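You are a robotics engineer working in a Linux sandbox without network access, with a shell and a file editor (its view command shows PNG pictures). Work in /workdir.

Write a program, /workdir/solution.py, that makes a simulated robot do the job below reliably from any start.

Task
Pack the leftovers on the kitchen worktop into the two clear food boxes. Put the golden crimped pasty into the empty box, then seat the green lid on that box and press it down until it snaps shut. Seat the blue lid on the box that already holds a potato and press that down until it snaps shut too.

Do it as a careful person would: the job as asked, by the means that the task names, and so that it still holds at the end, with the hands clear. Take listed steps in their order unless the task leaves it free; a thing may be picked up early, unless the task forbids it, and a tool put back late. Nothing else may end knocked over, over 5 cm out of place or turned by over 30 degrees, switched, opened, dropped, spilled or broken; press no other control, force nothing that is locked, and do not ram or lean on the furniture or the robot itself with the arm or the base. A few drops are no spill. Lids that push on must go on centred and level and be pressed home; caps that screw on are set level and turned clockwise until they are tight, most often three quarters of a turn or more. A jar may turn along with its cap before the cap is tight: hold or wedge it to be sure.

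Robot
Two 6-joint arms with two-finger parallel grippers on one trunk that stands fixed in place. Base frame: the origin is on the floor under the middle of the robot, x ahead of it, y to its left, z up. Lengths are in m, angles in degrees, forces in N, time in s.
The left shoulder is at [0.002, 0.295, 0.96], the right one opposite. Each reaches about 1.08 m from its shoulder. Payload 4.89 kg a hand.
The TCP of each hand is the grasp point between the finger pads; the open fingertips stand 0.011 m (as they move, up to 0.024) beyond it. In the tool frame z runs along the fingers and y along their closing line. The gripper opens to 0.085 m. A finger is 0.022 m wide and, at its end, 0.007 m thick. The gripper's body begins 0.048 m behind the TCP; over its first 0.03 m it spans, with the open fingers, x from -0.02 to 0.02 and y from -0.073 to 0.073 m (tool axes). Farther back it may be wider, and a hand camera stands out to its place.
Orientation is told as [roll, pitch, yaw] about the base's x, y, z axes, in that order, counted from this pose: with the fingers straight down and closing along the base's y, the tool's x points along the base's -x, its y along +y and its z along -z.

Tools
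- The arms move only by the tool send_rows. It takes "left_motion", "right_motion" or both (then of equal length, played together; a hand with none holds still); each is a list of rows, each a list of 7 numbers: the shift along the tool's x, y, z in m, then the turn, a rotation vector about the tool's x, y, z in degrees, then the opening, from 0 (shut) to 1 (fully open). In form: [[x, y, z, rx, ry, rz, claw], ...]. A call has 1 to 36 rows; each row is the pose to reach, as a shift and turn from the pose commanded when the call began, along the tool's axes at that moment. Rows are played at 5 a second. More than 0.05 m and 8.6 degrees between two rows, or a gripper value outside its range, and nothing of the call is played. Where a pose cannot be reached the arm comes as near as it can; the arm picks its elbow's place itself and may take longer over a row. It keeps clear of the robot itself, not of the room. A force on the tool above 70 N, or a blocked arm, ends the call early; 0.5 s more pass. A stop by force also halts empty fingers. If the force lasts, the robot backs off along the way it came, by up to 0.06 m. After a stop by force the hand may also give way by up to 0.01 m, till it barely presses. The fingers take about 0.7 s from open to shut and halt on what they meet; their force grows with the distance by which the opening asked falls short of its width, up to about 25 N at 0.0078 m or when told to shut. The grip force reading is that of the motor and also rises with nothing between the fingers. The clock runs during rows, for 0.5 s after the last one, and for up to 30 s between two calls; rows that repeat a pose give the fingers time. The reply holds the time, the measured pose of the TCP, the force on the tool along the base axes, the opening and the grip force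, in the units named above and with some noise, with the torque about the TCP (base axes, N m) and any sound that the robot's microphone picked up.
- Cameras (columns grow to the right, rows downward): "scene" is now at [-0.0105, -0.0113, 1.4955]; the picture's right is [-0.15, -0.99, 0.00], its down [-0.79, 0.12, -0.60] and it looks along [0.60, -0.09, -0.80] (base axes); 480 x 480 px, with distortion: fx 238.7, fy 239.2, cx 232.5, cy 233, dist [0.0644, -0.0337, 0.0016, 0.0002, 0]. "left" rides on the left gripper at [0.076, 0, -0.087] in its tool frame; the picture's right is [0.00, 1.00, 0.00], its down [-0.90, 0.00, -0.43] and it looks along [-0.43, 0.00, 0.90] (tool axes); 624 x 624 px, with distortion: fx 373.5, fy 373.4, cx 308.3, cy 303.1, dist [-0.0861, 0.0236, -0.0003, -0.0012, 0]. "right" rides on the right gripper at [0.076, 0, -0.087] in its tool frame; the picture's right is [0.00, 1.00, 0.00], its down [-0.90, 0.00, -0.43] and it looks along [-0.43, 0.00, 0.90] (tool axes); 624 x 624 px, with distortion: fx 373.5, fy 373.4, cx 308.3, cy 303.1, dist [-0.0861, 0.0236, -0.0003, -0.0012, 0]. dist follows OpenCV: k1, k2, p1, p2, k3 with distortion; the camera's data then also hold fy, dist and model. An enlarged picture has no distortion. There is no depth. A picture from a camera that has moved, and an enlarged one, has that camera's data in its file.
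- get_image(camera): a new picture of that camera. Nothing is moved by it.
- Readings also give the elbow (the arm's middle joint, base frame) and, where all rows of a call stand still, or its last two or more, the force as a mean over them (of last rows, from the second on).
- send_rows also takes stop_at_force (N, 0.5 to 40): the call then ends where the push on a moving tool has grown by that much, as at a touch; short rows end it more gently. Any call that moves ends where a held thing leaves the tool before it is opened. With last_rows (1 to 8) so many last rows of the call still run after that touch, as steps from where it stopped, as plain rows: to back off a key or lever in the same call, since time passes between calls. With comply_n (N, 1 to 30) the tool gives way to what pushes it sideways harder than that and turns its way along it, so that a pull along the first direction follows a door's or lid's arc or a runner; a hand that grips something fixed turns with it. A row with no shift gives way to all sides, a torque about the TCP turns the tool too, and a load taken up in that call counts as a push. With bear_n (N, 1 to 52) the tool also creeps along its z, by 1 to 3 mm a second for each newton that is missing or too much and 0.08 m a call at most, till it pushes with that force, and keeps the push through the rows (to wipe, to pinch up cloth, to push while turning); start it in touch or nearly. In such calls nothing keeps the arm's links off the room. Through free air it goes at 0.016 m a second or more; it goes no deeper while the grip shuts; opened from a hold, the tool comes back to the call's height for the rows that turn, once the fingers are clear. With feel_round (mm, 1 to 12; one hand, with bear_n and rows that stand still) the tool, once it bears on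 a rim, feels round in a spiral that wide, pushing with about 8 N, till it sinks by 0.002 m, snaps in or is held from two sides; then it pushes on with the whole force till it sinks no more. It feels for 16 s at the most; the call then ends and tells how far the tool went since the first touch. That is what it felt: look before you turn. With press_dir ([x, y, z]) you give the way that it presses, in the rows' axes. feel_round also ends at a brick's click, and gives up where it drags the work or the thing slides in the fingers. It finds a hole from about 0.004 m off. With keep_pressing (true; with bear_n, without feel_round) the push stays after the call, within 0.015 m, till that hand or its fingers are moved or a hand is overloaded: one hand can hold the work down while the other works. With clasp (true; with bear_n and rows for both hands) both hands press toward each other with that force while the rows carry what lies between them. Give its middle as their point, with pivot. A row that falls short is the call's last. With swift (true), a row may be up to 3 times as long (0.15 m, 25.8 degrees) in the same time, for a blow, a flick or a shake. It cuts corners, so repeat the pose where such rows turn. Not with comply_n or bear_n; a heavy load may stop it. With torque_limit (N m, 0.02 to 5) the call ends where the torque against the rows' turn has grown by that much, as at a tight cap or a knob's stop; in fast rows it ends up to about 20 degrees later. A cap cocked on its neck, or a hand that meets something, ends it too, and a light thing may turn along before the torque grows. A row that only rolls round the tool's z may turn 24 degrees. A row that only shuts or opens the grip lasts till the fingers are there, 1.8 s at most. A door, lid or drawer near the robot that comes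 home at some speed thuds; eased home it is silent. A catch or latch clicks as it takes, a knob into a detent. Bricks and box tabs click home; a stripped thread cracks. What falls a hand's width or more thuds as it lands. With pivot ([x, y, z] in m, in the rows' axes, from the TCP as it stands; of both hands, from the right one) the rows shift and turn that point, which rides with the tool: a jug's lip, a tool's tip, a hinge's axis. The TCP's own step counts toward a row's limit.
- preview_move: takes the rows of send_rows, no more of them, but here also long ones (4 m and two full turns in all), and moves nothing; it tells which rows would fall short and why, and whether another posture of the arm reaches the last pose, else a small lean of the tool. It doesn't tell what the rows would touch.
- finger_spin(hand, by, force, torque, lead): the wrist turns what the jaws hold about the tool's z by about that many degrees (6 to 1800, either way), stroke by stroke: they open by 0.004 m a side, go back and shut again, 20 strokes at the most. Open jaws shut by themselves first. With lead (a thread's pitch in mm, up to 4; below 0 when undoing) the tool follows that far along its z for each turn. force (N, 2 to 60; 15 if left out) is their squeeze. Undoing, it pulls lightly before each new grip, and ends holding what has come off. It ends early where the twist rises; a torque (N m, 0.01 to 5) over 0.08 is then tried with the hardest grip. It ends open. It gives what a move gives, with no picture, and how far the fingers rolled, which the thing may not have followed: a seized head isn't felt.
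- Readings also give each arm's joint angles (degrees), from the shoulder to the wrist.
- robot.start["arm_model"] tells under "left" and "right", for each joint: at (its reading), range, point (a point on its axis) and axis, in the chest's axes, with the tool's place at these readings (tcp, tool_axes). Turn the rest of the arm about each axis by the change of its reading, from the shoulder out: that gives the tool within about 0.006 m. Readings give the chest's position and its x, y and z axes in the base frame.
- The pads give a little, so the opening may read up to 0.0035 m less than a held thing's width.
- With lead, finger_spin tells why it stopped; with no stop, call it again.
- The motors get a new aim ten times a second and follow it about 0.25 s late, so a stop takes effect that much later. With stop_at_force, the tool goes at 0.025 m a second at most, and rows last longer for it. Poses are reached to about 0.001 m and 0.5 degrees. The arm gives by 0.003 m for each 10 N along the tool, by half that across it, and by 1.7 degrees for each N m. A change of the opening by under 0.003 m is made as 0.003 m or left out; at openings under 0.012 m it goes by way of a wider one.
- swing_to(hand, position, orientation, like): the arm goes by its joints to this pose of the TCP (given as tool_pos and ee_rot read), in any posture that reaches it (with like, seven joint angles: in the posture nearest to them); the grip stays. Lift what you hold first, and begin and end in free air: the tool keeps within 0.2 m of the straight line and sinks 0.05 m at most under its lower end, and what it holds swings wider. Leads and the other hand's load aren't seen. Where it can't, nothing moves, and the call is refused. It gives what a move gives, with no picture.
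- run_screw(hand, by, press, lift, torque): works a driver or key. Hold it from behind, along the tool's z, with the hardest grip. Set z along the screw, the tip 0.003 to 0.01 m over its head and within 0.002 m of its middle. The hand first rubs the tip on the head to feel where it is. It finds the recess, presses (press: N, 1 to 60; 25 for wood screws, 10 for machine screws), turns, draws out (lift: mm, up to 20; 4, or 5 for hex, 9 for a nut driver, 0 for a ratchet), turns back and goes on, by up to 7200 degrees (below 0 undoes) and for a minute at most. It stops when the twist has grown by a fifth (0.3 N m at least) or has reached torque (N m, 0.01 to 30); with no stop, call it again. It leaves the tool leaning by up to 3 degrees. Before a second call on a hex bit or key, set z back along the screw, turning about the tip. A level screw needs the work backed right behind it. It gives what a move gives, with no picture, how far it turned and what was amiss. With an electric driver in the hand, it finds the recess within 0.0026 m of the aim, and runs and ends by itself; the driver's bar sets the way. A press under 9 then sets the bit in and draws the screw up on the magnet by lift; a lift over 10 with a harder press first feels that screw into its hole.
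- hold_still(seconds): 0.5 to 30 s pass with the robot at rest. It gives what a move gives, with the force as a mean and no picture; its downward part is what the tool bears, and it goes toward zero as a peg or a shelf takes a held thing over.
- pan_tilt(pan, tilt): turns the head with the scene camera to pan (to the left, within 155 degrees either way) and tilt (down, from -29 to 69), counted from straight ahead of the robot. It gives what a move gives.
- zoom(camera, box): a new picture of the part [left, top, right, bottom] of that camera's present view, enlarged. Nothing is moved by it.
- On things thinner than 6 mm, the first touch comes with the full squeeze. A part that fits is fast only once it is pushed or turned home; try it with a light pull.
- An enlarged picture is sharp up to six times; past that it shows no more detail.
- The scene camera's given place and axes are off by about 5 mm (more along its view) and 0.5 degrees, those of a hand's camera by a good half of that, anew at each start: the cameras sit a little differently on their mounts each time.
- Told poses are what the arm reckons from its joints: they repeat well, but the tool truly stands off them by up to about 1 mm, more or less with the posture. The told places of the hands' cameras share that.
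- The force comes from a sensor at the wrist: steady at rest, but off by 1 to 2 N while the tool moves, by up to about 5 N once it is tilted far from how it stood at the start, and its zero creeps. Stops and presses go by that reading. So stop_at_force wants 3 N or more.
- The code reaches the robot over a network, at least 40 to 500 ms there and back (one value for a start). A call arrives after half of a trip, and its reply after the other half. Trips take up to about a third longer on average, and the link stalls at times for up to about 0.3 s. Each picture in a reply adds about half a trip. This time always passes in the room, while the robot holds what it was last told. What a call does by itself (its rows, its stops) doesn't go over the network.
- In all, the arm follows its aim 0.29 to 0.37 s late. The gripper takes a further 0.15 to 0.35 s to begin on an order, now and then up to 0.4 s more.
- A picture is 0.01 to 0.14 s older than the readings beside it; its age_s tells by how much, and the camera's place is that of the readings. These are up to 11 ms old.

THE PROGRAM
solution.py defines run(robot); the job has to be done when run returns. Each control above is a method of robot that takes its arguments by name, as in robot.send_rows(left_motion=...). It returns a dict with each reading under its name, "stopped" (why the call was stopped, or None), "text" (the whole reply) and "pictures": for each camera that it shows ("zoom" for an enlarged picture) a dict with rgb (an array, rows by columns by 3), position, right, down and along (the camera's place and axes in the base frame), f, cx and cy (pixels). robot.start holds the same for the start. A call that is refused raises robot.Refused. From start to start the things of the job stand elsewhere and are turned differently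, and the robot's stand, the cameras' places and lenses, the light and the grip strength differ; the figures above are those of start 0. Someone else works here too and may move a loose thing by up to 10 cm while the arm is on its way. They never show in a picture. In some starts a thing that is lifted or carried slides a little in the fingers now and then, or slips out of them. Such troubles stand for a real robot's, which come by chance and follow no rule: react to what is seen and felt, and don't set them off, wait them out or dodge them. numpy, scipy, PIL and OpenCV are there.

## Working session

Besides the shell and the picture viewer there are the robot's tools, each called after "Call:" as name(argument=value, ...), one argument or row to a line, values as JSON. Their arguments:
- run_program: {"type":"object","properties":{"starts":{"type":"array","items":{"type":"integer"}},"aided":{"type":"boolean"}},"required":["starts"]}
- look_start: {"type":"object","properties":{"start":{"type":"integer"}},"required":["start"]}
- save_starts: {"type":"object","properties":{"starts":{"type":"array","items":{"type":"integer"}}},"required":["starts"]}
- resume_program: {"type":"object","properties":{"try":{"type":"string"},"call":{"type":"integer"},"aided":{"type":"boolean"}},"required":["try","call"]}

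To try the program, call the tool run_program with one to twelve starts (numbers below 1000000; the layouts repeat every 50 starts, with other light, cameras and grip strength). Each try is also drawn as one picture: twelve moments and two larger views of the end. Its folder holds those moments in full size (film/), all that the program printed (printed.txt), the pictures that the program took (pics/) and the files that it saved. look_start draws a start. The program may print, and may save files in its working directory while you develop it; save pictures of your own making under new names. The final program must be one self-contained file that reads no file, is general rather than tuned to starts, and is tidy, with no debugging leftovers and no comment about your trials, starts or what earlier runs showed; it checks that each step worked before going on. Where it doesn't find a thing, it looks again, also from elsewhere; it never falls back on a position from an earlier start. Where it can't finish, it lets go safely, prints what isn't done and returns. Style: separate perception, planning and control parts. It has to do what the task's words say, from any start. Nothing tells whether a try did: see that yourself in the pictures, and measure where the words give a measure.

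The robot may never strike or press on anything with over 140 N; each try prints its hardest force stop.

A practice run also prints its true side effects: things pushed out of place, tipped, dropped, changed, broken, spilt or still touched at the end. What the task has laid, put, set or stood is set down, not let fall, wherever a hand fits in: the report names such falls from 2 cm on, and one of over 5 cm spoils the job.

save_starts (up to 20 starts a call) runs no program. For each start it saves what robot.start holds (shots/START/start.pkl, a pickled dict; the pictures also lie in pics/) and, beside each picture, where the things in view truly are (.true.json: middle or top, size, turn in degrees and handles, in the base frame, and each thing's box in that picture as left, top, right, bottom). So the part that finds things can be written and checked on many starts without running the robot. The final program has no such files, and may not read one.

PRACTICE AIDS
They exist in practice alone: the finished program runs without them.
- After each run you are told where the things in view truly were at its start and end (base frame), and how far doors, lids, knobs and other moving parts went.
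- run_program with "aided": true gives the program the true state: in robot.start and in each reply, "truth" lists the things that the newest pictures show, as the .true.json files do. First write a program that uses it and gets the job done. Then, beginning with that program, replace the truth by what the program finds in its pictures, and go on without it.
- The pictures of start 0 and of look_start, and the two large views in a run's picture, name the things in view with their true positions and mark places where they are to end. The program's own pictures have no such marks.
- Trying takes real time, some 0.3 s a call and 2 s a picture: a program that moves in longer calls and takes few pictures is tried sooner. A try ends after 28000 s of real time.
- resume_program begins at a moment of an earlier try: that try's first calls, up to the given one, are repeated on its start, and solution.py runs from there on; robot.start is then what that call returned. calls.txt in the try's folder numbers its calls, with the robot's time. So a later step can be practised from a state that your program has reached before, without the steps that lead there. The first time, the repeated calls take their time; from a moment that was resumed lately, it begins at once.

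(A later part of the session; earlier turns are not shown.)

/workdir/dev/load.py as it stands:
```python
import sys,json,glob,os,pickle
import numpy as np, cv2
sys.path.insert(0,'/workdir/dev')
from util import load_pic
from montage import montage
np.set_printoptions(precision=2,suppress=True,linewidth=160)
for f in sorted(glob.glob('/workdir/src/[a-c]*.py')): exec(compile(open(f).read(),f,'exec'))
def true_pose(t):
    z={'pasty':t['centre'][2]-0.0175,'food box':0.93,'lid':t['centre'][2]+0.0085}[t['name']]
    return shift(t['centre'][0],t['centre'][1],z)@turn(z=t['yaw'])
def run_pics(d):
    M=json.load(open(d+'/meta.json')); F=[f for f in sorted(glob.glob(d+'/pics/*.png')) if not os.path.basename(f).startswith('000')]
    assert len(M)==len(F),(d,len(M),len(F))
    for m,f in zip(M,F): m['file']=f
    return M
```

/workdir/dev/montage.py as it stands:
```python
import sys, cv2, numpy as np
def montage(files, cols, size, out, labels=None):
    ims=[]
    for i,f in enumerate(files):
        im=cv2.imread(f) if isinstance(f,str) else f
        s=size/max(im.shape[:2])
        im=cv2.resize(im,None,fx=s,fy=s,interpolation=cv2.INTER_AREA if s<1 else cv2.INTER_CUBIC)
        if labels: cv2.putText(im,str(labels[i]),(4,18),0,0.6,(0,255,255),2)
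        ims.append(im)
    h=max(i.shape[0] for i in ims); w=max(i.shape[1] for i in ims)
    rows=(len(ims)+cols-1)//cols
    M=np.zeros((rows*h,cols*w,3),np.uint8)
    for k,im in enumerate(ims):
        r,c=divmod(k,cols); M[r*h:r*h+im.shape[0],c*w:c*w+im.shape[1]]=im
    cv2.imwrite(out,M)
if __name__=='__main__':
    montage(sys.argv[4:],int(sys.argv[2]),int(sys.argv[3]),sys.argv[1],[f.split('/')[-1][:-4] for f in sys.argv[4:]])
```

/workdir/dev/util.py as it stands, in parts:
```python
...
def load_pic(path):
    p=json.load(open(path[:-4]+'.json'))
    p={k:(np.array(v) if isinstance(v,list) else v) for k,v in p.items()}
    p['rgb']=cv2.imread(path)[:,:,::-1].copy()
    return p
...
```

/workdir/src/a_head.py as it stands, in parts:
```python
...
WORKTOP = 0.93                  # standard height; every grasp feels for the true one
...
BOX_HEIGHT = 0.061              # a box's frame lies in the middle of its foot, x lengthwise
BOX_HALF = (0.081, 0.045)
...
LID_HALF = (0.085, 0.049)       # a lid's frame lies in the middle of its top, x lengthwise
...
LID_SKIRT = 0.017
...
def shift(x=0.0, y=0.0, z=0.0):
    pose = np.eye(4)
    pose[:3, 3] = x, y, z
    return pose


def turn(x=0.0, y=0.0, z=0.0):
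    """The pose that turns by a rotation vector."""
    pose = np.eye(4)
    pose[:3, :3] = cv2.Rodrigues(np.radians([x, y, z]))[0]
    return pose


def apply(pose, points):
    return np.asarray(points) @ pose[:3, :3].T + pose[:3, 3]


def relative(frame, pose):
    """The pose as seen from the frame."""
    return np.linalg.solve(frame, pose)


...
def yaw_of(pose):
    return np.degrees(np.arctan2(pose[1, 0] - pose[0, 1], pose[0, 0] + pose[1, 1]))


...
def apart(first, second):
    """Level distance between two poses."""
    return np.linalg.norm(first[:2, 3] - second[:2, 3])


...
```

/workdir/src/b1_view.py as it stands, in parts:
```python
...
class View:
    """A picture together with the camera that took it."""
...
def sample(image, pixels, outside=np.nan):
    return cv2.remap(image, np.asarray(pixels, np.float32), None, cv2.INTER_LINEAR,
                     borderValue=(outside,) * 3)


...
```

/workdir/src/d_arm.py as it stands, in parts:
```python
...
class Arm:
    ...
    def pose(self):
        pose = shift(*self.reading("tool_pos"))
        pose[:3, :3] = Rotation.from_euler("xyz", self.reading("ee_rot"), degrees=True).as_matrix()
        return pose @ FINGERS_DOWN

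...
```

View /workdir/view/m.png

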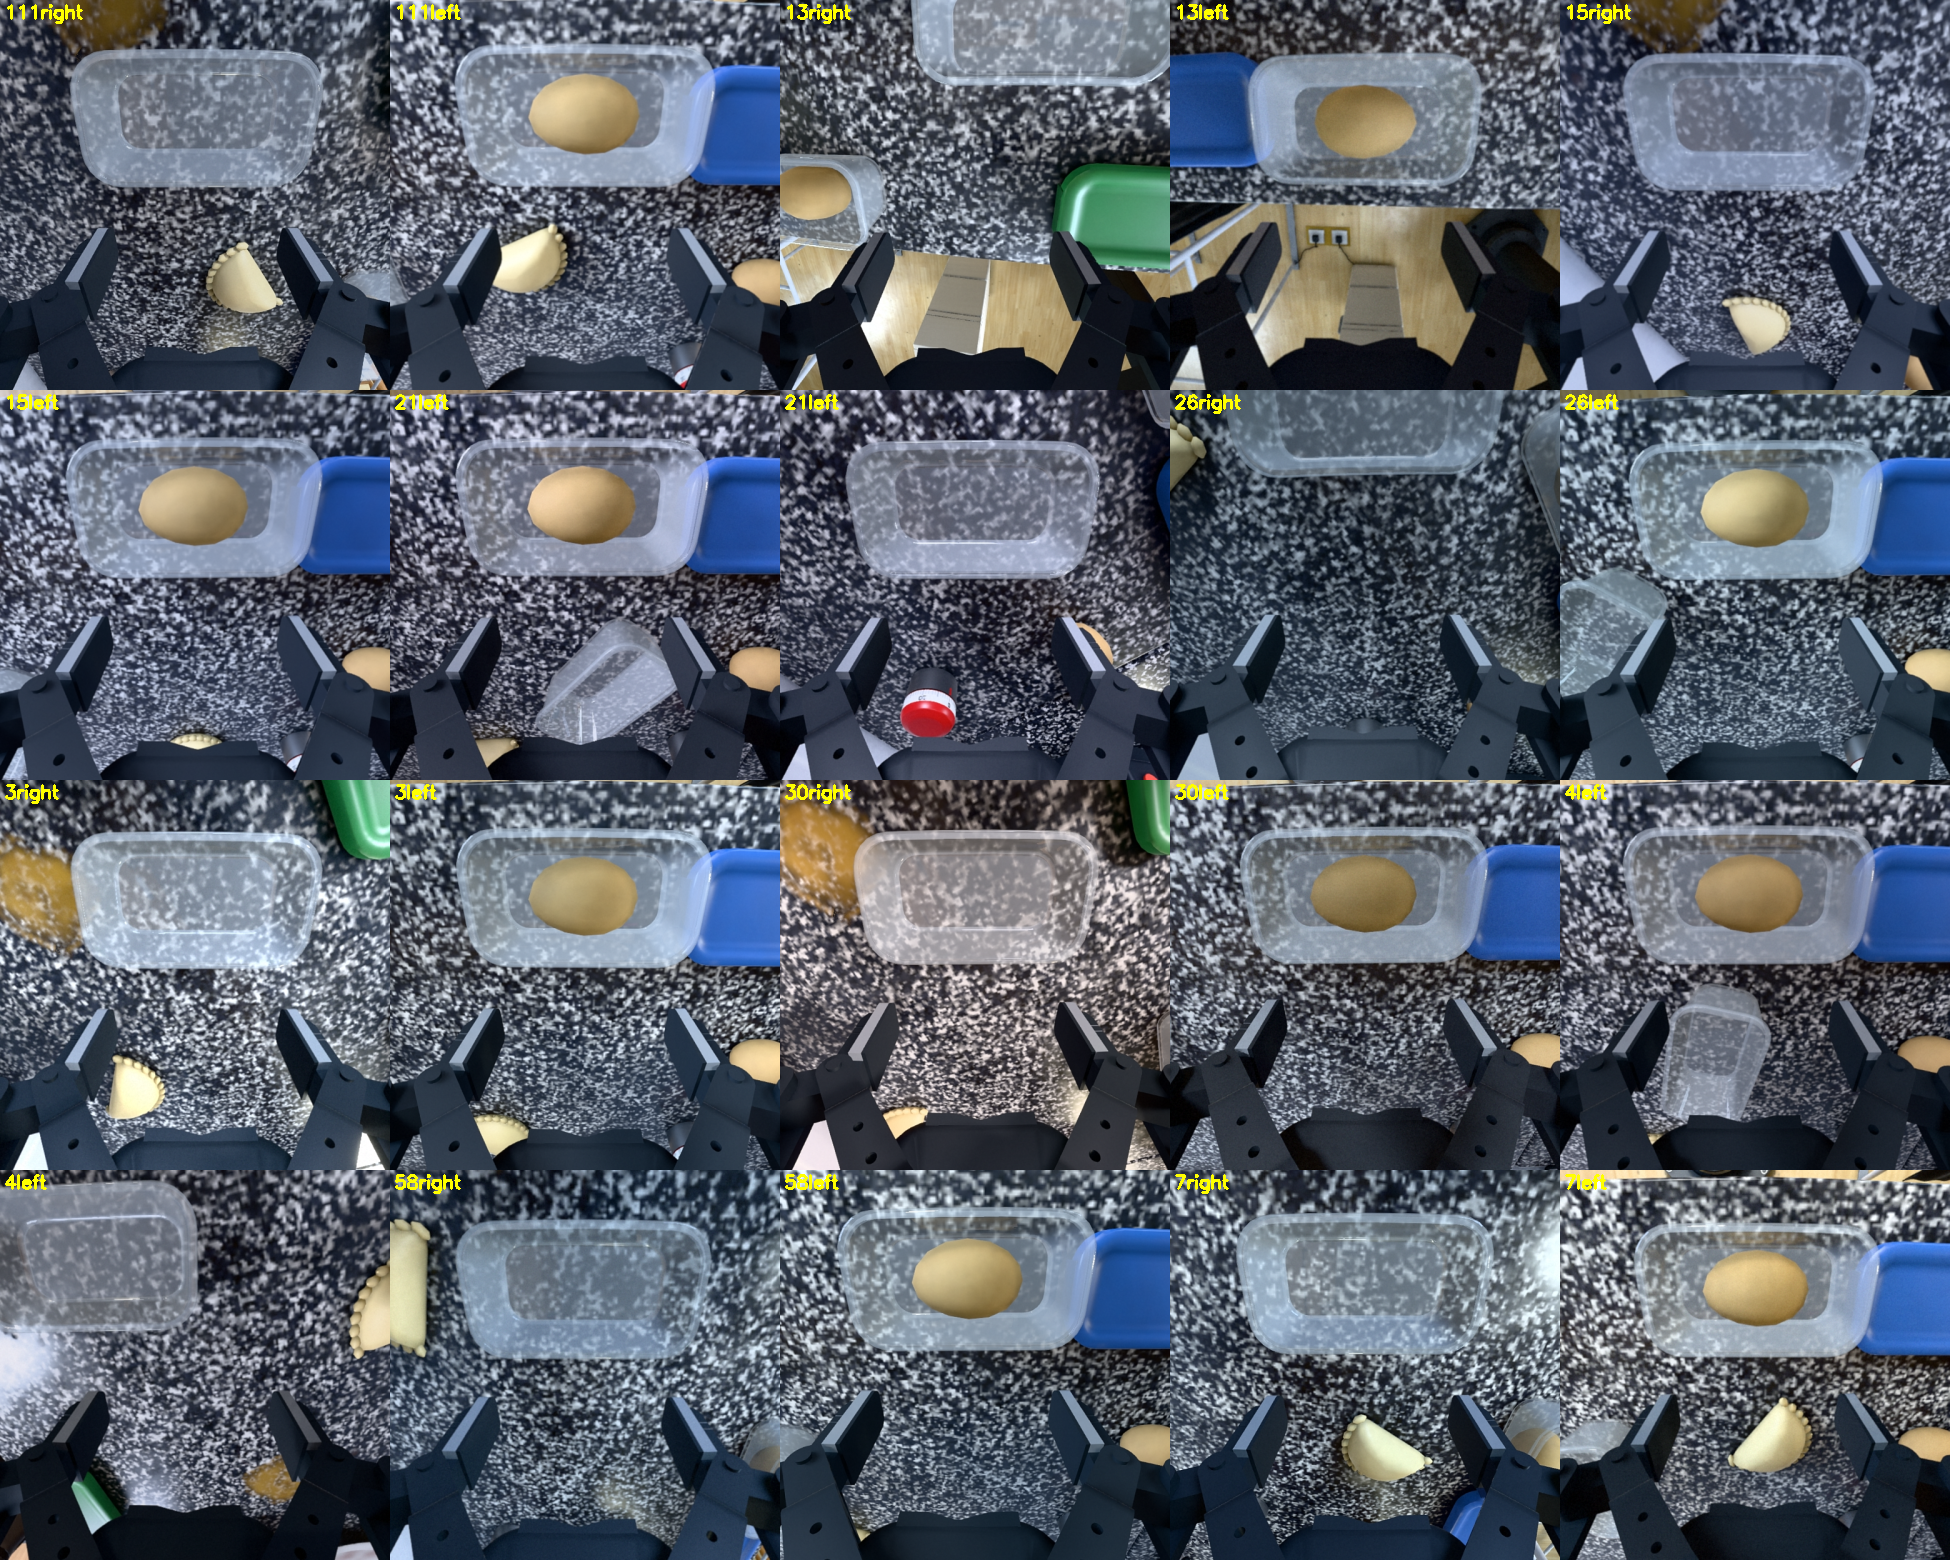

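```bash
cd /workdir && cat > src/b2_plan.py <<'E'
class Overhead:
    """Views from one place, redrawn to scale on a level plane around a centre point."""

    def __init__(self, views, centre, half_size, scale):
        self.eye, self.height, self.scale = views[0].pose[:3, 3], centre[2], scale
        self.corner = np.asarray(centre[:2]) - half_size
        columns, rows = (2 * np.broadcast_to(half_size, 2) / scale).astype(int)
        x, y = np.meshgrid(np.arange(columns), np.arange(rows))
        ground = np.dstack([x * scale, y * scale, 0 * x]) + [*self.corner, self.height]
        self.rgb = np.full((rows, columns, 3), np.nan, np.float32)
        for view in views:
            drawn = sample(view.rgb.astype(np.float32), view.project(ground))
            self.rgb = np.where(np.isnan(self.rgb), drawn, self.rgb)
        self.seen = ~np.isnan(self.rgb[..., 0])

    def project(self, points):
        rays = np.asarray(points) - self.eye
        ground = self.eye[:2] + rays[..., :2] * (self.height - self.eye[2]) / rays[..., 2:]
        return (ground - self.corner) / self.scale


E
cat > dev/t3.py <<'E'
from load import *
C=pickle.load(open('dev/calib.pkl','rb'))
out=[]
for tag,name,z in (('box','food box',0.061),('lid','lid',-0.002),('pasty','pasty',0.006)):
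    acc=[]
    for d in sorted(glob.glob('runs/019_*')):
        for m in run_pics(d):
            if m['tag']!=tag: continue
            v=View.of(load_pic(m['file']),C[d,m['cam']])
            ts=[true_pose(t) for t in m['truth'] if t['name']==name]
            if not ts: continue
            p=min(ts,key=lambda p:apart(p,v.pose))
            if apart(p,v.pose)>0.045: continue
            x,y=np.meshgrid(np.arange(-450,450),np.arange(-275,275))
            g=apply(p,np.dstack([x*.0002,y*.0002,0*x+z]))
            acc.append(sample(v.rgb.astype(np.float32),v.project(g),0))
    print(tag,len(acc))
    ims=[np.mean(acc,0),acc[1]]
    for im in ims:
        for k in range(0,900,50): im[::6,k]=(255,0,0)
        for k in range(25,550,50): im[k,::6]=(255,0,0)
    out.append(np.hstack(ims))
cv2.imwrite('view/m.png',np.vstack(out)[:,:,::-1])
E
python3 dev/t3.py
```

```text
box 18
lid 19
pasty 7[ WARN:0@2.031] global loadsave.cpp:1063 imwrite_ Unsupported depth image for selected encoder is fallbacked to CV_8U.
```

View /workdir/view/m.png

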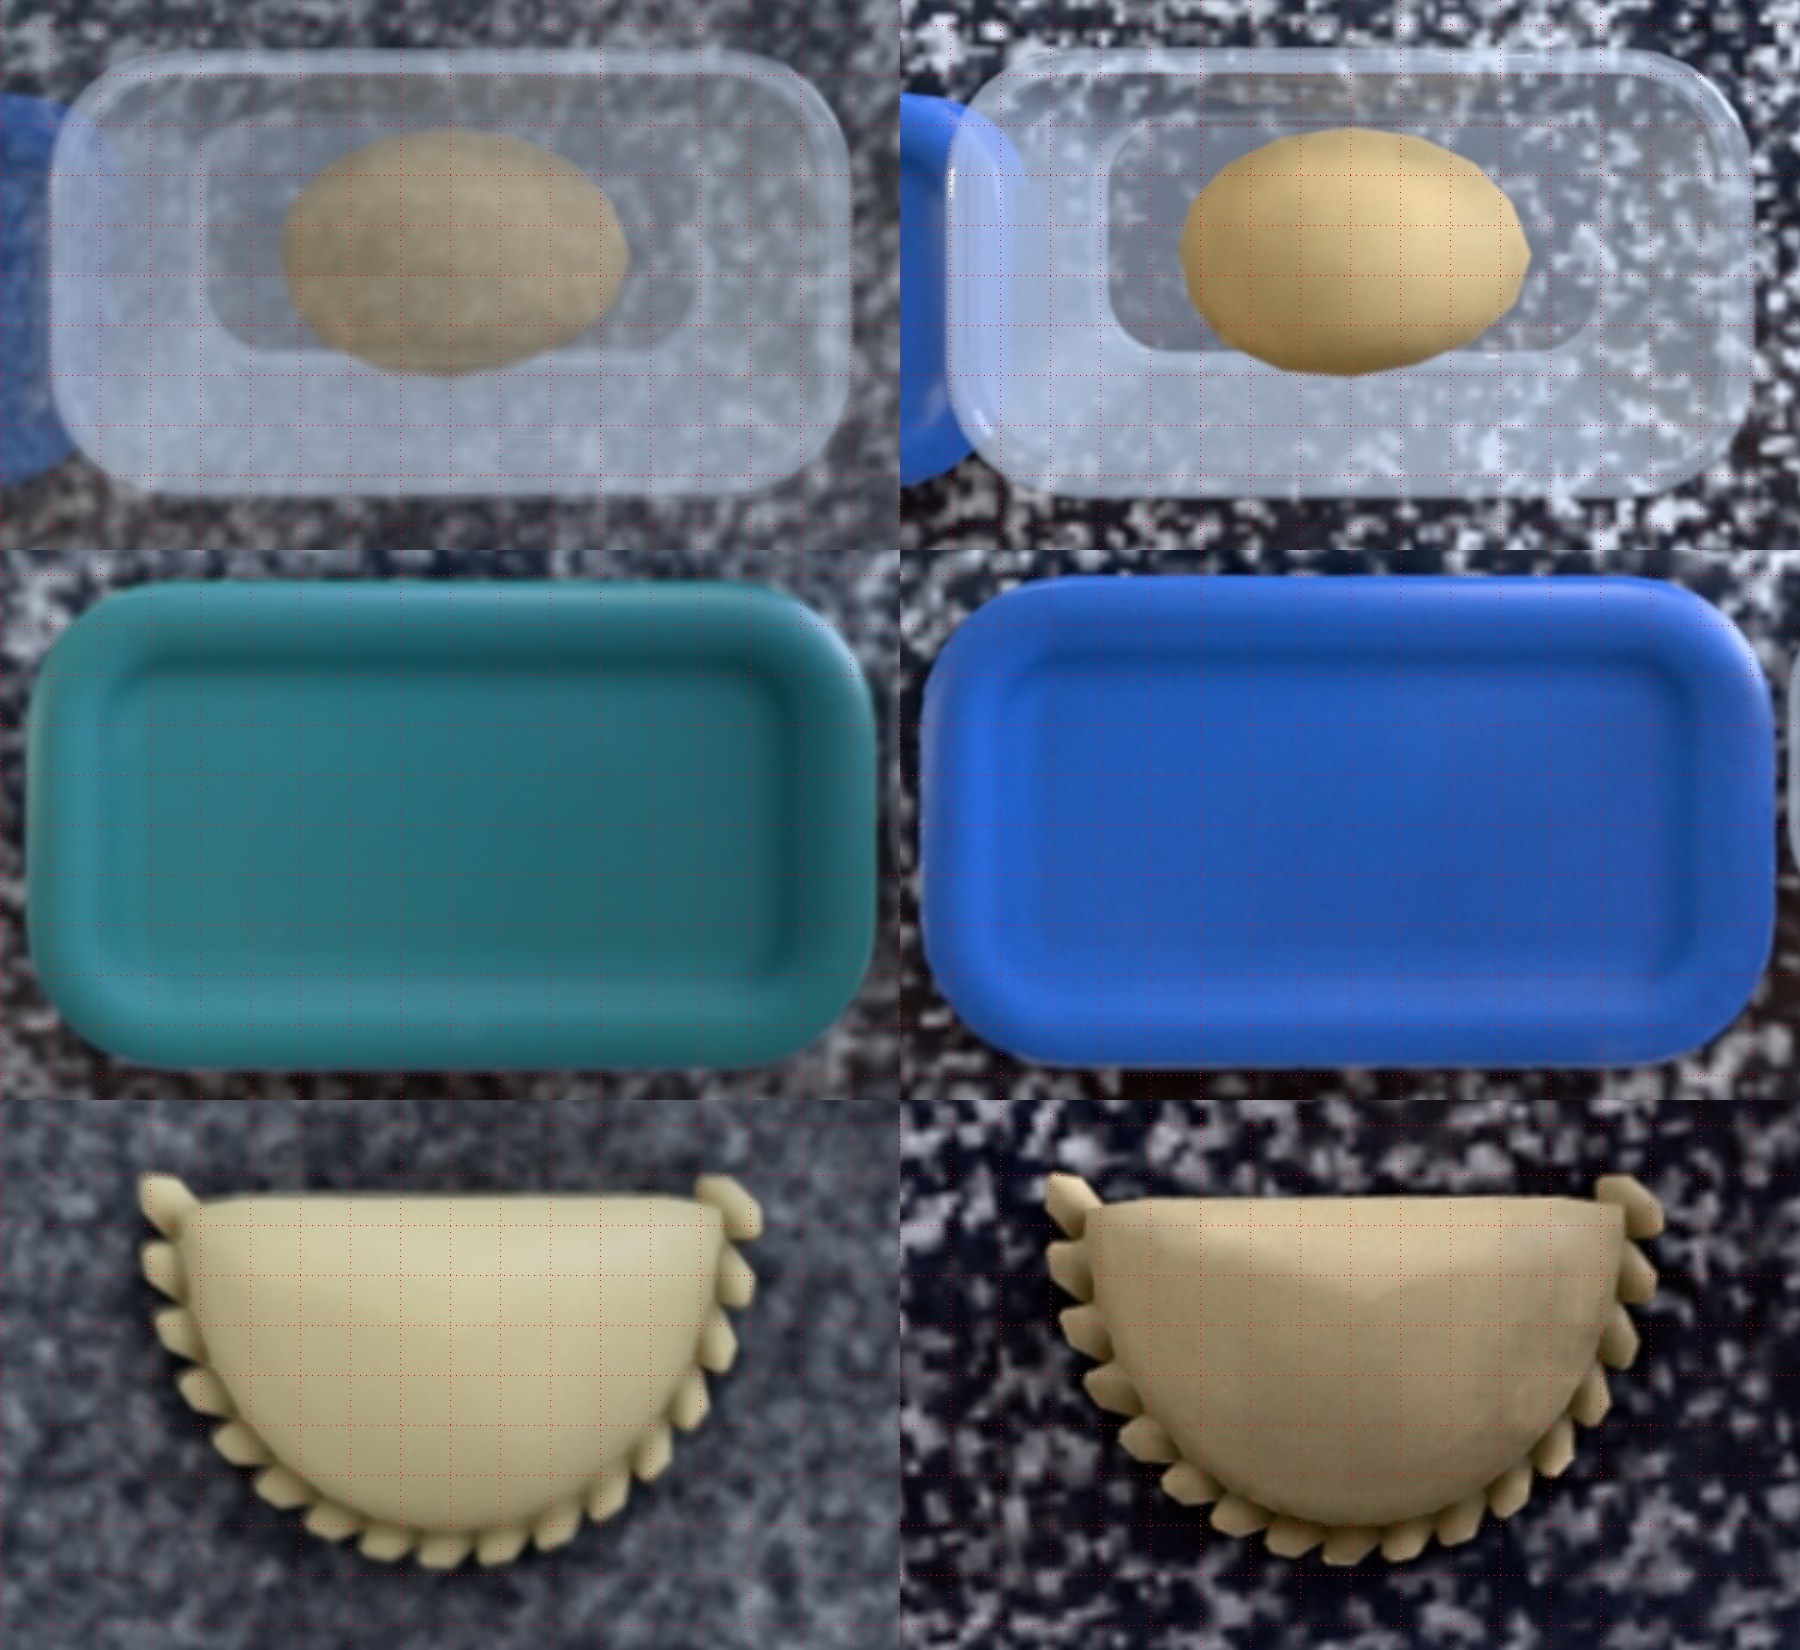

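```bash
cd /workdir && python3 - <<'E'
s=open('src/b2_plan.py').read()
s=s.replace('''        self.seen = ~np.isnan(self.rgb[..., 0])
''','''        self.seen = ~np.isnan(self.rgb[..., 0])
        coarse, fine = (cv2.GaussianBlur(self.rgb, (0, 0), size / scale) for size in (0.004, 0.001))
        cast = np.nanmedian(abs(fine - coarse), axis=(0, 1))  # the speckles are black and white
        self.rgb = np.nan_to_num(self.rgb * (cast.mean() / cast))
''')
open('src/b2_plan.py','w').write(s)
E
cat > dev/t4.py <<'E'
from load import *
C=pickle.load(open('dev/calib.pkl','rb'))
for d in sorted(glob.glob('runs/019_*')):
    M=run_pics(d)
    o=Overhead([View.of(load_pic(m['file'])) for m in M if m['tag']=='zoom'],(0.75,0,0.95),(0.5,0.6),0.0015)
    T=M[0]['truth']; pb=[true_pose(t) for t in T if t['name']=='food box'][1]; pa=[true_pose(t) for t in T if t['name']=='pasty'][0]
    eb=[true_pose(t) for t in T if t['name']=='food box'][0]
    spots=dict(pasty=apply(pa,[0,-.005,.025]),pot=apply(pb,[0,0,.045]),loose=apply(pb,[-.22,.19,.03]),stain=apply(pb,[.35,.28,0]),green=apply(pb,[.34,-.01,.025]),blue=apply(pb,[-.17,.01,.025]),box=apply(eb,[0,0,.03]))
    def rep(o,names):
        s=''
        for k in names:
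            u,v=o.project(spots[k]).astype(int); r=int(.008/o.scale)
            s+=' %s %s'%(k,np.median(o.rgb[v-r:v+r,u-r:u+r],(0,1)).astype(int))
        return s+' pct %s'%np.percentile(o.rgb[o.seen].mean(1),[10,50,90]).astype(int)
    print(d[14:],rep(o,spots))
    for m in M:
        if m['tag']=='pasty':
            o=Overhead([View.of(load_pic(m['file']),C[d,m['cam']])],spots['pasty'],0.13,0.0005); print('    hand',rep(o,['pasty']))
E
python3 dev/t4.py
```

```text
111  pasty [233 212 169] pot [200 171 123] loose [207 172 125] stain [129 102  69] green [ 56 140  84] blue [ 31  79 158] box [134 139 155] pct [ 43 140 212]
    hand  pasty [231 214 175] pct [ 44 100 197]
13  pasty [151 143 123] pot [134 120 102] loose [149 124  87] stain [92 83 76] green [ 39 114  66] blue [ 28  70 141] box [143 157 177] pct [ 43 109 174]
    hand  pasty [201 190 156] pct [ 42  86 169]
15  pasty [212 199 164] pot [180 156 117] loose [188 158 120] stain [114  96  71] green [ 30 103  62] blue [ 19  64 137] box [ 94 103 123] pct [ 31 111 197]
    hand  pasty [229 220 187] pct [ 48 100 185]
21  pasty [201 187 151] pot [227 197 148] loose [231 196 149] stain [99 75 35] green [ 40 126  74] blue [ 29  82 173] box [ 93 102 121] pct [ 28 110 198]
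    hand  pasty [145 131 106] pct [ 19  54 130]
26  pasty [247 236 191] pot [245 219 162] loose [256 223 169] stain [110  93  65] green [ 48 142  86] blue [ 30  89 177] box [127 142 160] pct [ 41 134 226]
    hand  pasty [166 162 133] pct [ 24  65 142]
3  pasty [186 172 133] pot [142 119  77] loose [179 150 105] stain [183 199 218] green [ 39 124  68] blue [ 26  76 154] box [121 128 142] pct [ 33 112 181]
    hand  pasty [203 194 159] pct [ 34  85 170]
30  pasty [225 207 162] pot [156 128  82] loose [210 175 127] stain [155 151 152] green [ 54 135  78] blue [ 30  80 160] box [136 142 154] pct [ 43 129 201]
    hand  pasty [205 188 152] pct [ 39 100 186]
4  pasty [180 168 133] pot [141 118  79] loose [167 138  98] stain [124 103  67] green [25 93 50] blue [ 22  68 141] box [ 83  90 104] pct [ 31 105 173]
    hand  pasty [208 198 162] pct [ 46 115 192]
58  pasty [209 198 155] pot [184 162 117] loose [180 156 115] stain [118  96  60] green [23 95 55] blue [ 17  64 130] box [ 98 108 122] pct [ 33 103 189]
    hand  pasty [203 195 159] pct [ 31  79 166]
7  pasty [153 137  97] pot [177 145  93] loose [185 151 101] stain [124 104  79] green [ 50 130  72] blue [ 40  89 170] box [131 137 148] pct [ 46 139 215]
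    hand  pasty [181 166 127] pct [ 26  73 162]
```

```bash
cd /workdir && cat >> src/b2_plan.py <<'E'
E
python3 - <<'E'
s=open('src/b2_plan.py').read().rstrip()+'\n'
s+='''
    def disc(self, radius):
        size = 2 * max(1, round(radius / self.scale)) + 1
        return cv2.getStructuringElement(cv2.MORPH_ELLIPSE, (size, size))

    def cue(self, colour):
        """A map that is about 1 higher on a thing of that colour than on the worktop."""
        rgb = cv2.GaussianBlur(self.rgb, (0, 0), 0.7)
        red, green, blue = cv2.split(rgb)
        bright = np.maximum(np.maximum(red, green), blue)
        if colour == "clear":  # milky plastic veils the black speckles behind it
            darkest = np.where(self.seen, np.minimum(np.minimum(red, green), blue), 255)
            cue = np.log(cv2.morphologyEx(darkest, cv2.MORPH_OPEN, self.disc(0.005)) + 15) / 0.7
        elif colour == "golden":
            pale = np.clip((green / np.percentile(green[self.seen], 90) - 0.3) / 0.4, 0, 1)
            cue = np.clip(((red + green) / 2 - blue) / (bright + 20) / 0.15, 0, 1) * pale
            cue = cv2.morphologyEx(cue, cv2.MORPH_CLOSE, self.disc(0.003))
        else:
            chroma = green - np.maximum(red, blue) if colour == "green" else blue - green - 0.06 * bright
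            cue = np.clip(chroma / (bright + 20) / 0.25, 0, 1)
        inner = cv2.erode(self.seen.astype(np.uint8), np.ones((5, 5))) > 0
        return np.where(inner, cue, np.nan).astype(np.float32)


def rounded_ring(half_length, half_width, radius, height):
    angles = np.radians(np.linspace(0, 90, 7))
    x = half_length - radius + radius * np.cos(angles)
    y = half_width - radius + radius * np.sin(angles)
    return np.concatenate([np.c_[sx * x, sy * y, np.full(7, height)]
                           for sx, sy in product((1, -1), repeat=2)])


def half_moon(half_length, back, front, height):
    angles = np.radians(np.linspace(0, 180, 19))
    return np.c_[half_length * np.cos(angles), back + (front - back) * np.sin(angles),
                 np.full(19, height)]


@dataclass(frozen=True, eq=False)
class Kind:
    """What a thing looks like: its colour and the corners of its convex shape."""
    colour: str
    solid: np.ndarray
    period: int  # of its rotational symmetry


BOX = Kind("clear", np.concatenate([rounded_ring(*BOX_HALF, 0.026, BOX_HEIGHT - 0.0015),
                                    rounded_ring(0.071, 0.035, 0.016, 0.0)]), 180)
LID_SOLID = np.concatenate([rounded_ring(*LID_HALF, 0.030, -0.002),
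                            rounded_ring(*LID_HALF, 0.030, -LID_SKIRT)])
GREEN_LID, BLUE_LID = Kind("green", LID_SOLID, 180), Kind("blue", LID_SOLID, 180)
PASTY = Kind("golden", np.concatenate([half_moon(0.0615, -0.0355, 0.038, 0.005),
                                       half_moon(0.040, -0.032, 0.020, 0.020),
                                       half_moon(0.018, -0.018, 0.003, 0.034)]), 360)


def directions(count):
    angles = np.linspace(0, 2 * np.pi, count, endpoint=False)
    return np.c_[np.cos(angles), np.sin(angles)]


def silhouette(overhead, points, count):
    """Evenly spaced pixels on the outline of a convex shape, and the outward normals there."""
    hull = cv2.convexHull(overhead.project(points).astype(np.float32))[:, 0].astype(float)
    sides = np.roll(hull, -1, axis=0) - hull
    lengths = np.linalg.norm(sides, axis=1)
    ends = np.cumsum(lengths)
    along = (np.arange(count) + 0.5) * ends[-1] / count
    side = np.searchsorted(ends, along)
    tangents = sides[side] / lengths[side, None]
    pixels = hull[side] + tangents * (along - ends[side] + lengths[side])[:, None]
    return pixels, tangents[:, ::-1] * [1, -1]


@dataclass
class Sighting:
    pose: np.ndarray
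    support: float  # share of the outline that lies on an edge in the picture
    visible: float  # share of the outline that could be seen at all


def fit_outline(overhead, cue, kind, pose, reaches=(0.014, 0.007, 0.003, 0.002), tilting=False):
    """Move the shape, level or in all six ways, till its outline lies on the cue's edges."""
    def moved(values):
        x, y, yaw, z, roll, pitch = np.r_[values, 0, 0, 0][:6]
        return pose @ shift(x / 1000, y / 1000, z / 1000) @ turn(roll, pitch, yaw)

    def misfit(values):
        corners = overhead.project(apply(moved(values), kind.solid))
        return (corners @ normals.T).max(axis=0) - edges

    for reach in reaches:
        pixels, normals = silhouette(overhead, apply(pose, kind.solid), 160)
        span = max(3.0, reach / overhead.scale)
        blur, offsets = max(1.2, span / 5), np.arange(-2 * span, 2 * span, 0.25)
        strips = sample(cue, pixels[:, None] + offsets[:, None] * normals[:, None])
        falls = -gaussian_filter1d(strips, 4 * blur, order=1, truncate=2.5) * 10 * blur
        visible = ~np.isnan(falls[:, len(offsets) // 2])
        falls = np.nan_to_num(falls) * (abs(offsets) <= span) * visible[:, None]
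        weights = np.clip((falls.max(axis=1) - 0.1) / 0.3, 0, 1)
        edges = (pixels * normals).sum(axis=1) + offsets[falls.argmax(axis=1)]
        fit = least_squares(lambda values: np.r_[weights * misfit(values), 0.02 * values],
                            np.zeros(6 if tilting else 3), loss="cauchy", f_scale=span / 5,
                            xtol=1e-4)
        support = np.mean(weights * (abs(misfit(fit.x)) < 2.0))
        pose = moved(fit.x)
    return Sighting(pose, support, visible.mean())


def search(overhead, kind, height, tries=6):
    """The places where a thing of that kind seems to stand, the most convincing first."""
    cue = overhead.cue(kind.colour)
    smooth = cv2.GaussianBlur(cue, (0, 0), 0.002 / overhead.scale)
    stride, margin = round(0.01 / overhead.scale), 0.008 / overhead.scale
    raised = ~(smooth[::stride, ::stride] < np.nanpercentile(smooth, 20) + 0.25)
    near_seen = cv2.dilate(overhead.seen[::stride, ::stride].astype(np.uint8), np.ones((9, 9))) > 0
    spots = np.argwhere(raised & near_seen)[:, ::-1] * stride * overhead.scale + overhead.corner
    scores, yaws = [], np.arange(0, kind.period, 15)
    ...
'''
open('src/b2_plan.py','w').write(s)
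E
```

```text
(no output)
```

```bash
cd /workdir && python3 - <<'E'
s=open('src/b2_plan.py').read()
s=s[:s.index('def search(')]
a=s.index('def directions'); b=s.index('def silhouette'); s=s[:a]+s[b:]
s+='''def search(overhead, kind, height, tries=4):
    """The places where a thing of that kind seems to stand, the most convincing first."""
    cue = overhead.cue(kind.colour)
    smooth = cv2.GaussianBlur(cue, (0, 0), 0.0015 / overhead.scale)
    margin, side = 0.008 / overhead.scale, 0.25 * (overhead.eye[2] - height)
    nudges = np.array(list(product(np.arange(-side / 2, side / 2, 0.008), repeat=2)))
    far_corner = overhead.corner + np.array(cue.shape[::-1]) * overhead.scale
    guesses = []
    for x, y, yaw in product(*map(np.arange, overhead.corner, far_corner, (side, side)),
                             range(0, kind.period, 12)):
        pose = shift(x, y, height) @ turn(z=yaw)
        pixels, normals = silhouette(overhead, apply(pose, kind.solid), 32)
        pixels = pixels + nudges[:, None] / overhead.scale
        falls = sample(smooth, pixels - margin * normals) - sample(smooth, pixels + margin * normals)
        scores = np.clip(np.nan_to_num(falls), -0.3, 0.8).mean(axis=1)
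        guesses.append((scores.max(), shift(*nudges[scores.argmax()]) @ pose))
    guesses.sort(key=lambda guess: -guess[0])
    tried = []
    for _, pose in guesses:
        if all(apart(pose, other) > 0.04 for other in tried):
            tried.append(pose)
        if len(tried) == tries:
            break
    return sorted((fit_outline(overhead, cue, kind, pose) for pose in tried),
                  key=lambda sighting: -sighting.support)


'''
open('src/b2_plan.py','w').write(s)
E
cat >> dev/load.py <<'E'
def err(p,t,period=180):
    r=relative(t,p); return '(%5.1f %5.1f %5.1f)'%(r[0,3]*1e3,r[1,3]*1e3,(yaw_of(r)+period/2)%period-period/2)
def draw(o,items,im=None):
    im=np.clip(o.rgb,0,255).astype(np.uint8).copy() if im is None else im
    for kind,pose in items:
        px,_=silhouette(o,apply(pose,kind.solid),100)
        for u,v in px: cv2.circle(im,(int(round(u)),int(round(v))),1,(255,0,0),-1)
    return im
E
cat > dev/t5.py <<'E'
from load import *
import time
for d in sorted(glob.glob('runs/019_*'))+['runs/018_start19']:
    M=run_pics(d); t=time.time()
    o=Overhead([View.of(load_pic(m['file'])) for m in M if m['tag']=='zoom'],(0.75,0,0.95),(0.5,0.6),0.0015)
    T=M[0]['truth']; eb,pb=[true_pose(t) for t in T if t['name']=='food box']; pa=[true_pose(t) for t in T if t['name']=='pasty'][0]
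    print(d)
    for kind,h,ts in ((BOX,WORKTOP,[eb,pb]),(PASTY,WORKTOP,[pa]),(GREEN_LID,.957,[pb@shift(.34,-.011)]),(BLUE_LID,.957,[pb@shift(-.17,.01)])):
        S=search(o,kind,h); s=''
        for x in S:
            tt=min(ts,key=lambda p:apart(p,x.pose)); s+=' %.2f%s'%(x.support,err(x.pose,tt,kind.period) if apart(tt,x.pose)<.03 else '')
        print('  ',kind.colour,s)
print(time.time()-t)
E
python3 dev/t5.py
```

```text
runs/019_start111
   clear  0.85(  1.2  -3.6  -0.1) 0.85( -0.4   0.6   0.4) 0.40 0.28
   golden  0.73( -4.6   1.0  13.4) 0.57 0.43 0.33
   green  0.98(  1.5   0.0   0.8) 0.38( 21.2   1.4   3.1) 0.32 0.26
   blue  0.67(  0.7  -7.2  -1.8) 0.37 0.20 0.19
runs/019_start13
   clear  0.70( 13.9 -20.3  -0.0) 0.52(  8.4 -18.8   0.0) 0.49 0.37
   golden  0.60( -1.5 -19.0  -9.9) 0.52 0.51 0.48
   green  0.96(  6.7 -15.9   0.0) 0.30 0.29 0.27
   blue  0.52 0.38 0.34(-16.9   9.1 -84.7) 0.19
runs/019_start15
   clear  0.88( -5.1   1.4  -0.1) 0.75( -5.1   5.3  -0.8) 0.38 0.38
   golden  0.84(  4.4   0.6  -2.1) 0.52 0.42 0.40
   green  1.00( -9.3   1.6  -0.0) 0.33 0.32 0.31
   blue  0.53( -4.9   0.5  -0.5) 0.37 0.36 0.31
runs/019_start21
   clear  0.82(  2.5   7.4  -1.1) 0.79( -4.1   3.6  -0.2) 0.42 0.35
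   golden  0.67( -5.2  15.4  13.8) 0.56 0.41 0.26
   green  0.96( -1.4   3.5   1.6) 0.32 0.29 0.28
   blue  0.45( -7.6   2.8   6.6) 0.34 0.22 0.21
runs/019_start26
   clear  0.83(  8.4   9.2   0.8) 0.82( -2.8   8.4   1.5) 0.39 0.29
   golden  0.67(-25.0   0.0  16.1) 0.54 0.41 0.39
   green  0.91(  1.7   9.6   1.0) 0.32 0.31 0.28
   blue  0.56( -5.3   5.3   5.0) 0.30 0.26 0.25
runs/019_start3
   clear  0.92(  6.8  -8.3   1.6) 0.79( -6.7 -10.4  -1.0) 0.32 0.28
   golden  0.99(-11.3   1.9   0.5) 0.59 0.44 0.27
   green  1.00(  4.3 -11.5   0.3) 0.59(  0.1 -11.5   1.5) 0.19 0.12
   blue  0.63(  7.9  -8.7   1.4) 0.37 0.31 0.29
runs/019_start30
   clear  0.92( -3.8   8.4   0.0) 0.79(-12.0  -5.8  -2.2) 0.40 0.31
   golden  0.65(-15.4  15.6  -6.3) 0.57 0.44 0.33
   green  0.96( -1.2   9.6  -0.4) 0.49(-15.6   9.3   2.5) 0.34 0.28
   blue  0.61( -6.7   6.3  -5.4) 0.31 0.26 0.19( 27.5   7.0  11.8)
runs/019_start4
   clear  0.88(  4.7   2.8  -1.6) 0.65( -1.4   4.1   1.5) 0.33 0.30
   golden  0.81(  4.0  -5.6  -3.6) 0.53 0.38 0.22
   green  1.00(  0.4   3.4  -0.8) 0.32 0.32 0.30
   blue  0.49(  7.6  -0.3  -3.2) 0.36 0.27 0.24
runs/019_start58
   clear  0.79( -5.9  10.5   0.8) 0.64( 15.6   5.0  -0.4) 0.44 0.34
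   golden  0.60 0.59 0.36 0.25
   green  0.95( -3.8  11.7   2.1) 0.60( -9.4  11.6   1.8) 0.33 0.28
   blue  0.63( -8.8   7.3   1.0) 0.41 0.36 0.23
runs/019_start7
   clear  0.87( 14.2  -2.4  -0.8) 0.85( -4.8 -14.2  -1.4) 0.37 0.33
   golden  0.68( 14.8 -12.7 -12.0) 0.52 0.42 0.37
   green  0.91( 14.2  -1.7   0.9) 0.88( 12.1  -2.3  -1.5) 0.31 0.29
   blue  0.79( 16.8  -4.2  -1.7) 0.33 0.32 0.20
runs/018_start19
   clear  0.90(  3.6  13.5  -0.7) 0.53(  1.9  12.4   6.0) 0.43 0.36
   golden  0.57 0.39 0.27 0.26
   green  0.99(  1.8  14.3  -1.0) 0.31 0.28 0.28
   blue  0.59(  2.7  11.8  -2.8) 0.27 0.26 0.26
2.2071025371551514
```

```bash
cd /workdir && cat > dev/t6.py <<'E'
from load import *
rows=[]
for d in ['runs/019_start13','runs/019_start58','runs/018_start19']:
    M=run_pics(d)
    o=Overhead([View.of(load_pic(m['file'])) for m in M if m['tag']=='zoom'],(0.8,0,0.95),(0.4,0.45),0.0015)
    ims=[np.clip(o.rgb,0,255).astype(np.uint8)]
    for c in ('golden','blue'):
        ims.append(np.dstack([(np.nan_to_num(o.cue(c))*255).astype(np.uint8)]*3))
    q=o.cue('clear'); ims.append(np.dstack([np.clip(np.nan_to_num(q-np.nanpercentile(q,5))*100,0,255).astype(np.uint8)]*3))
    rows.append(np.hstack(ims))
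cv2.imwrite('view/m.png',cv2.resize(np.vstack(rows)[:,:,::-1],None,fx=.85,fy=.85,interpolation=cv2.INTER_AREA))
E
python3 dev/t6.py
```

```text
(no output)
```

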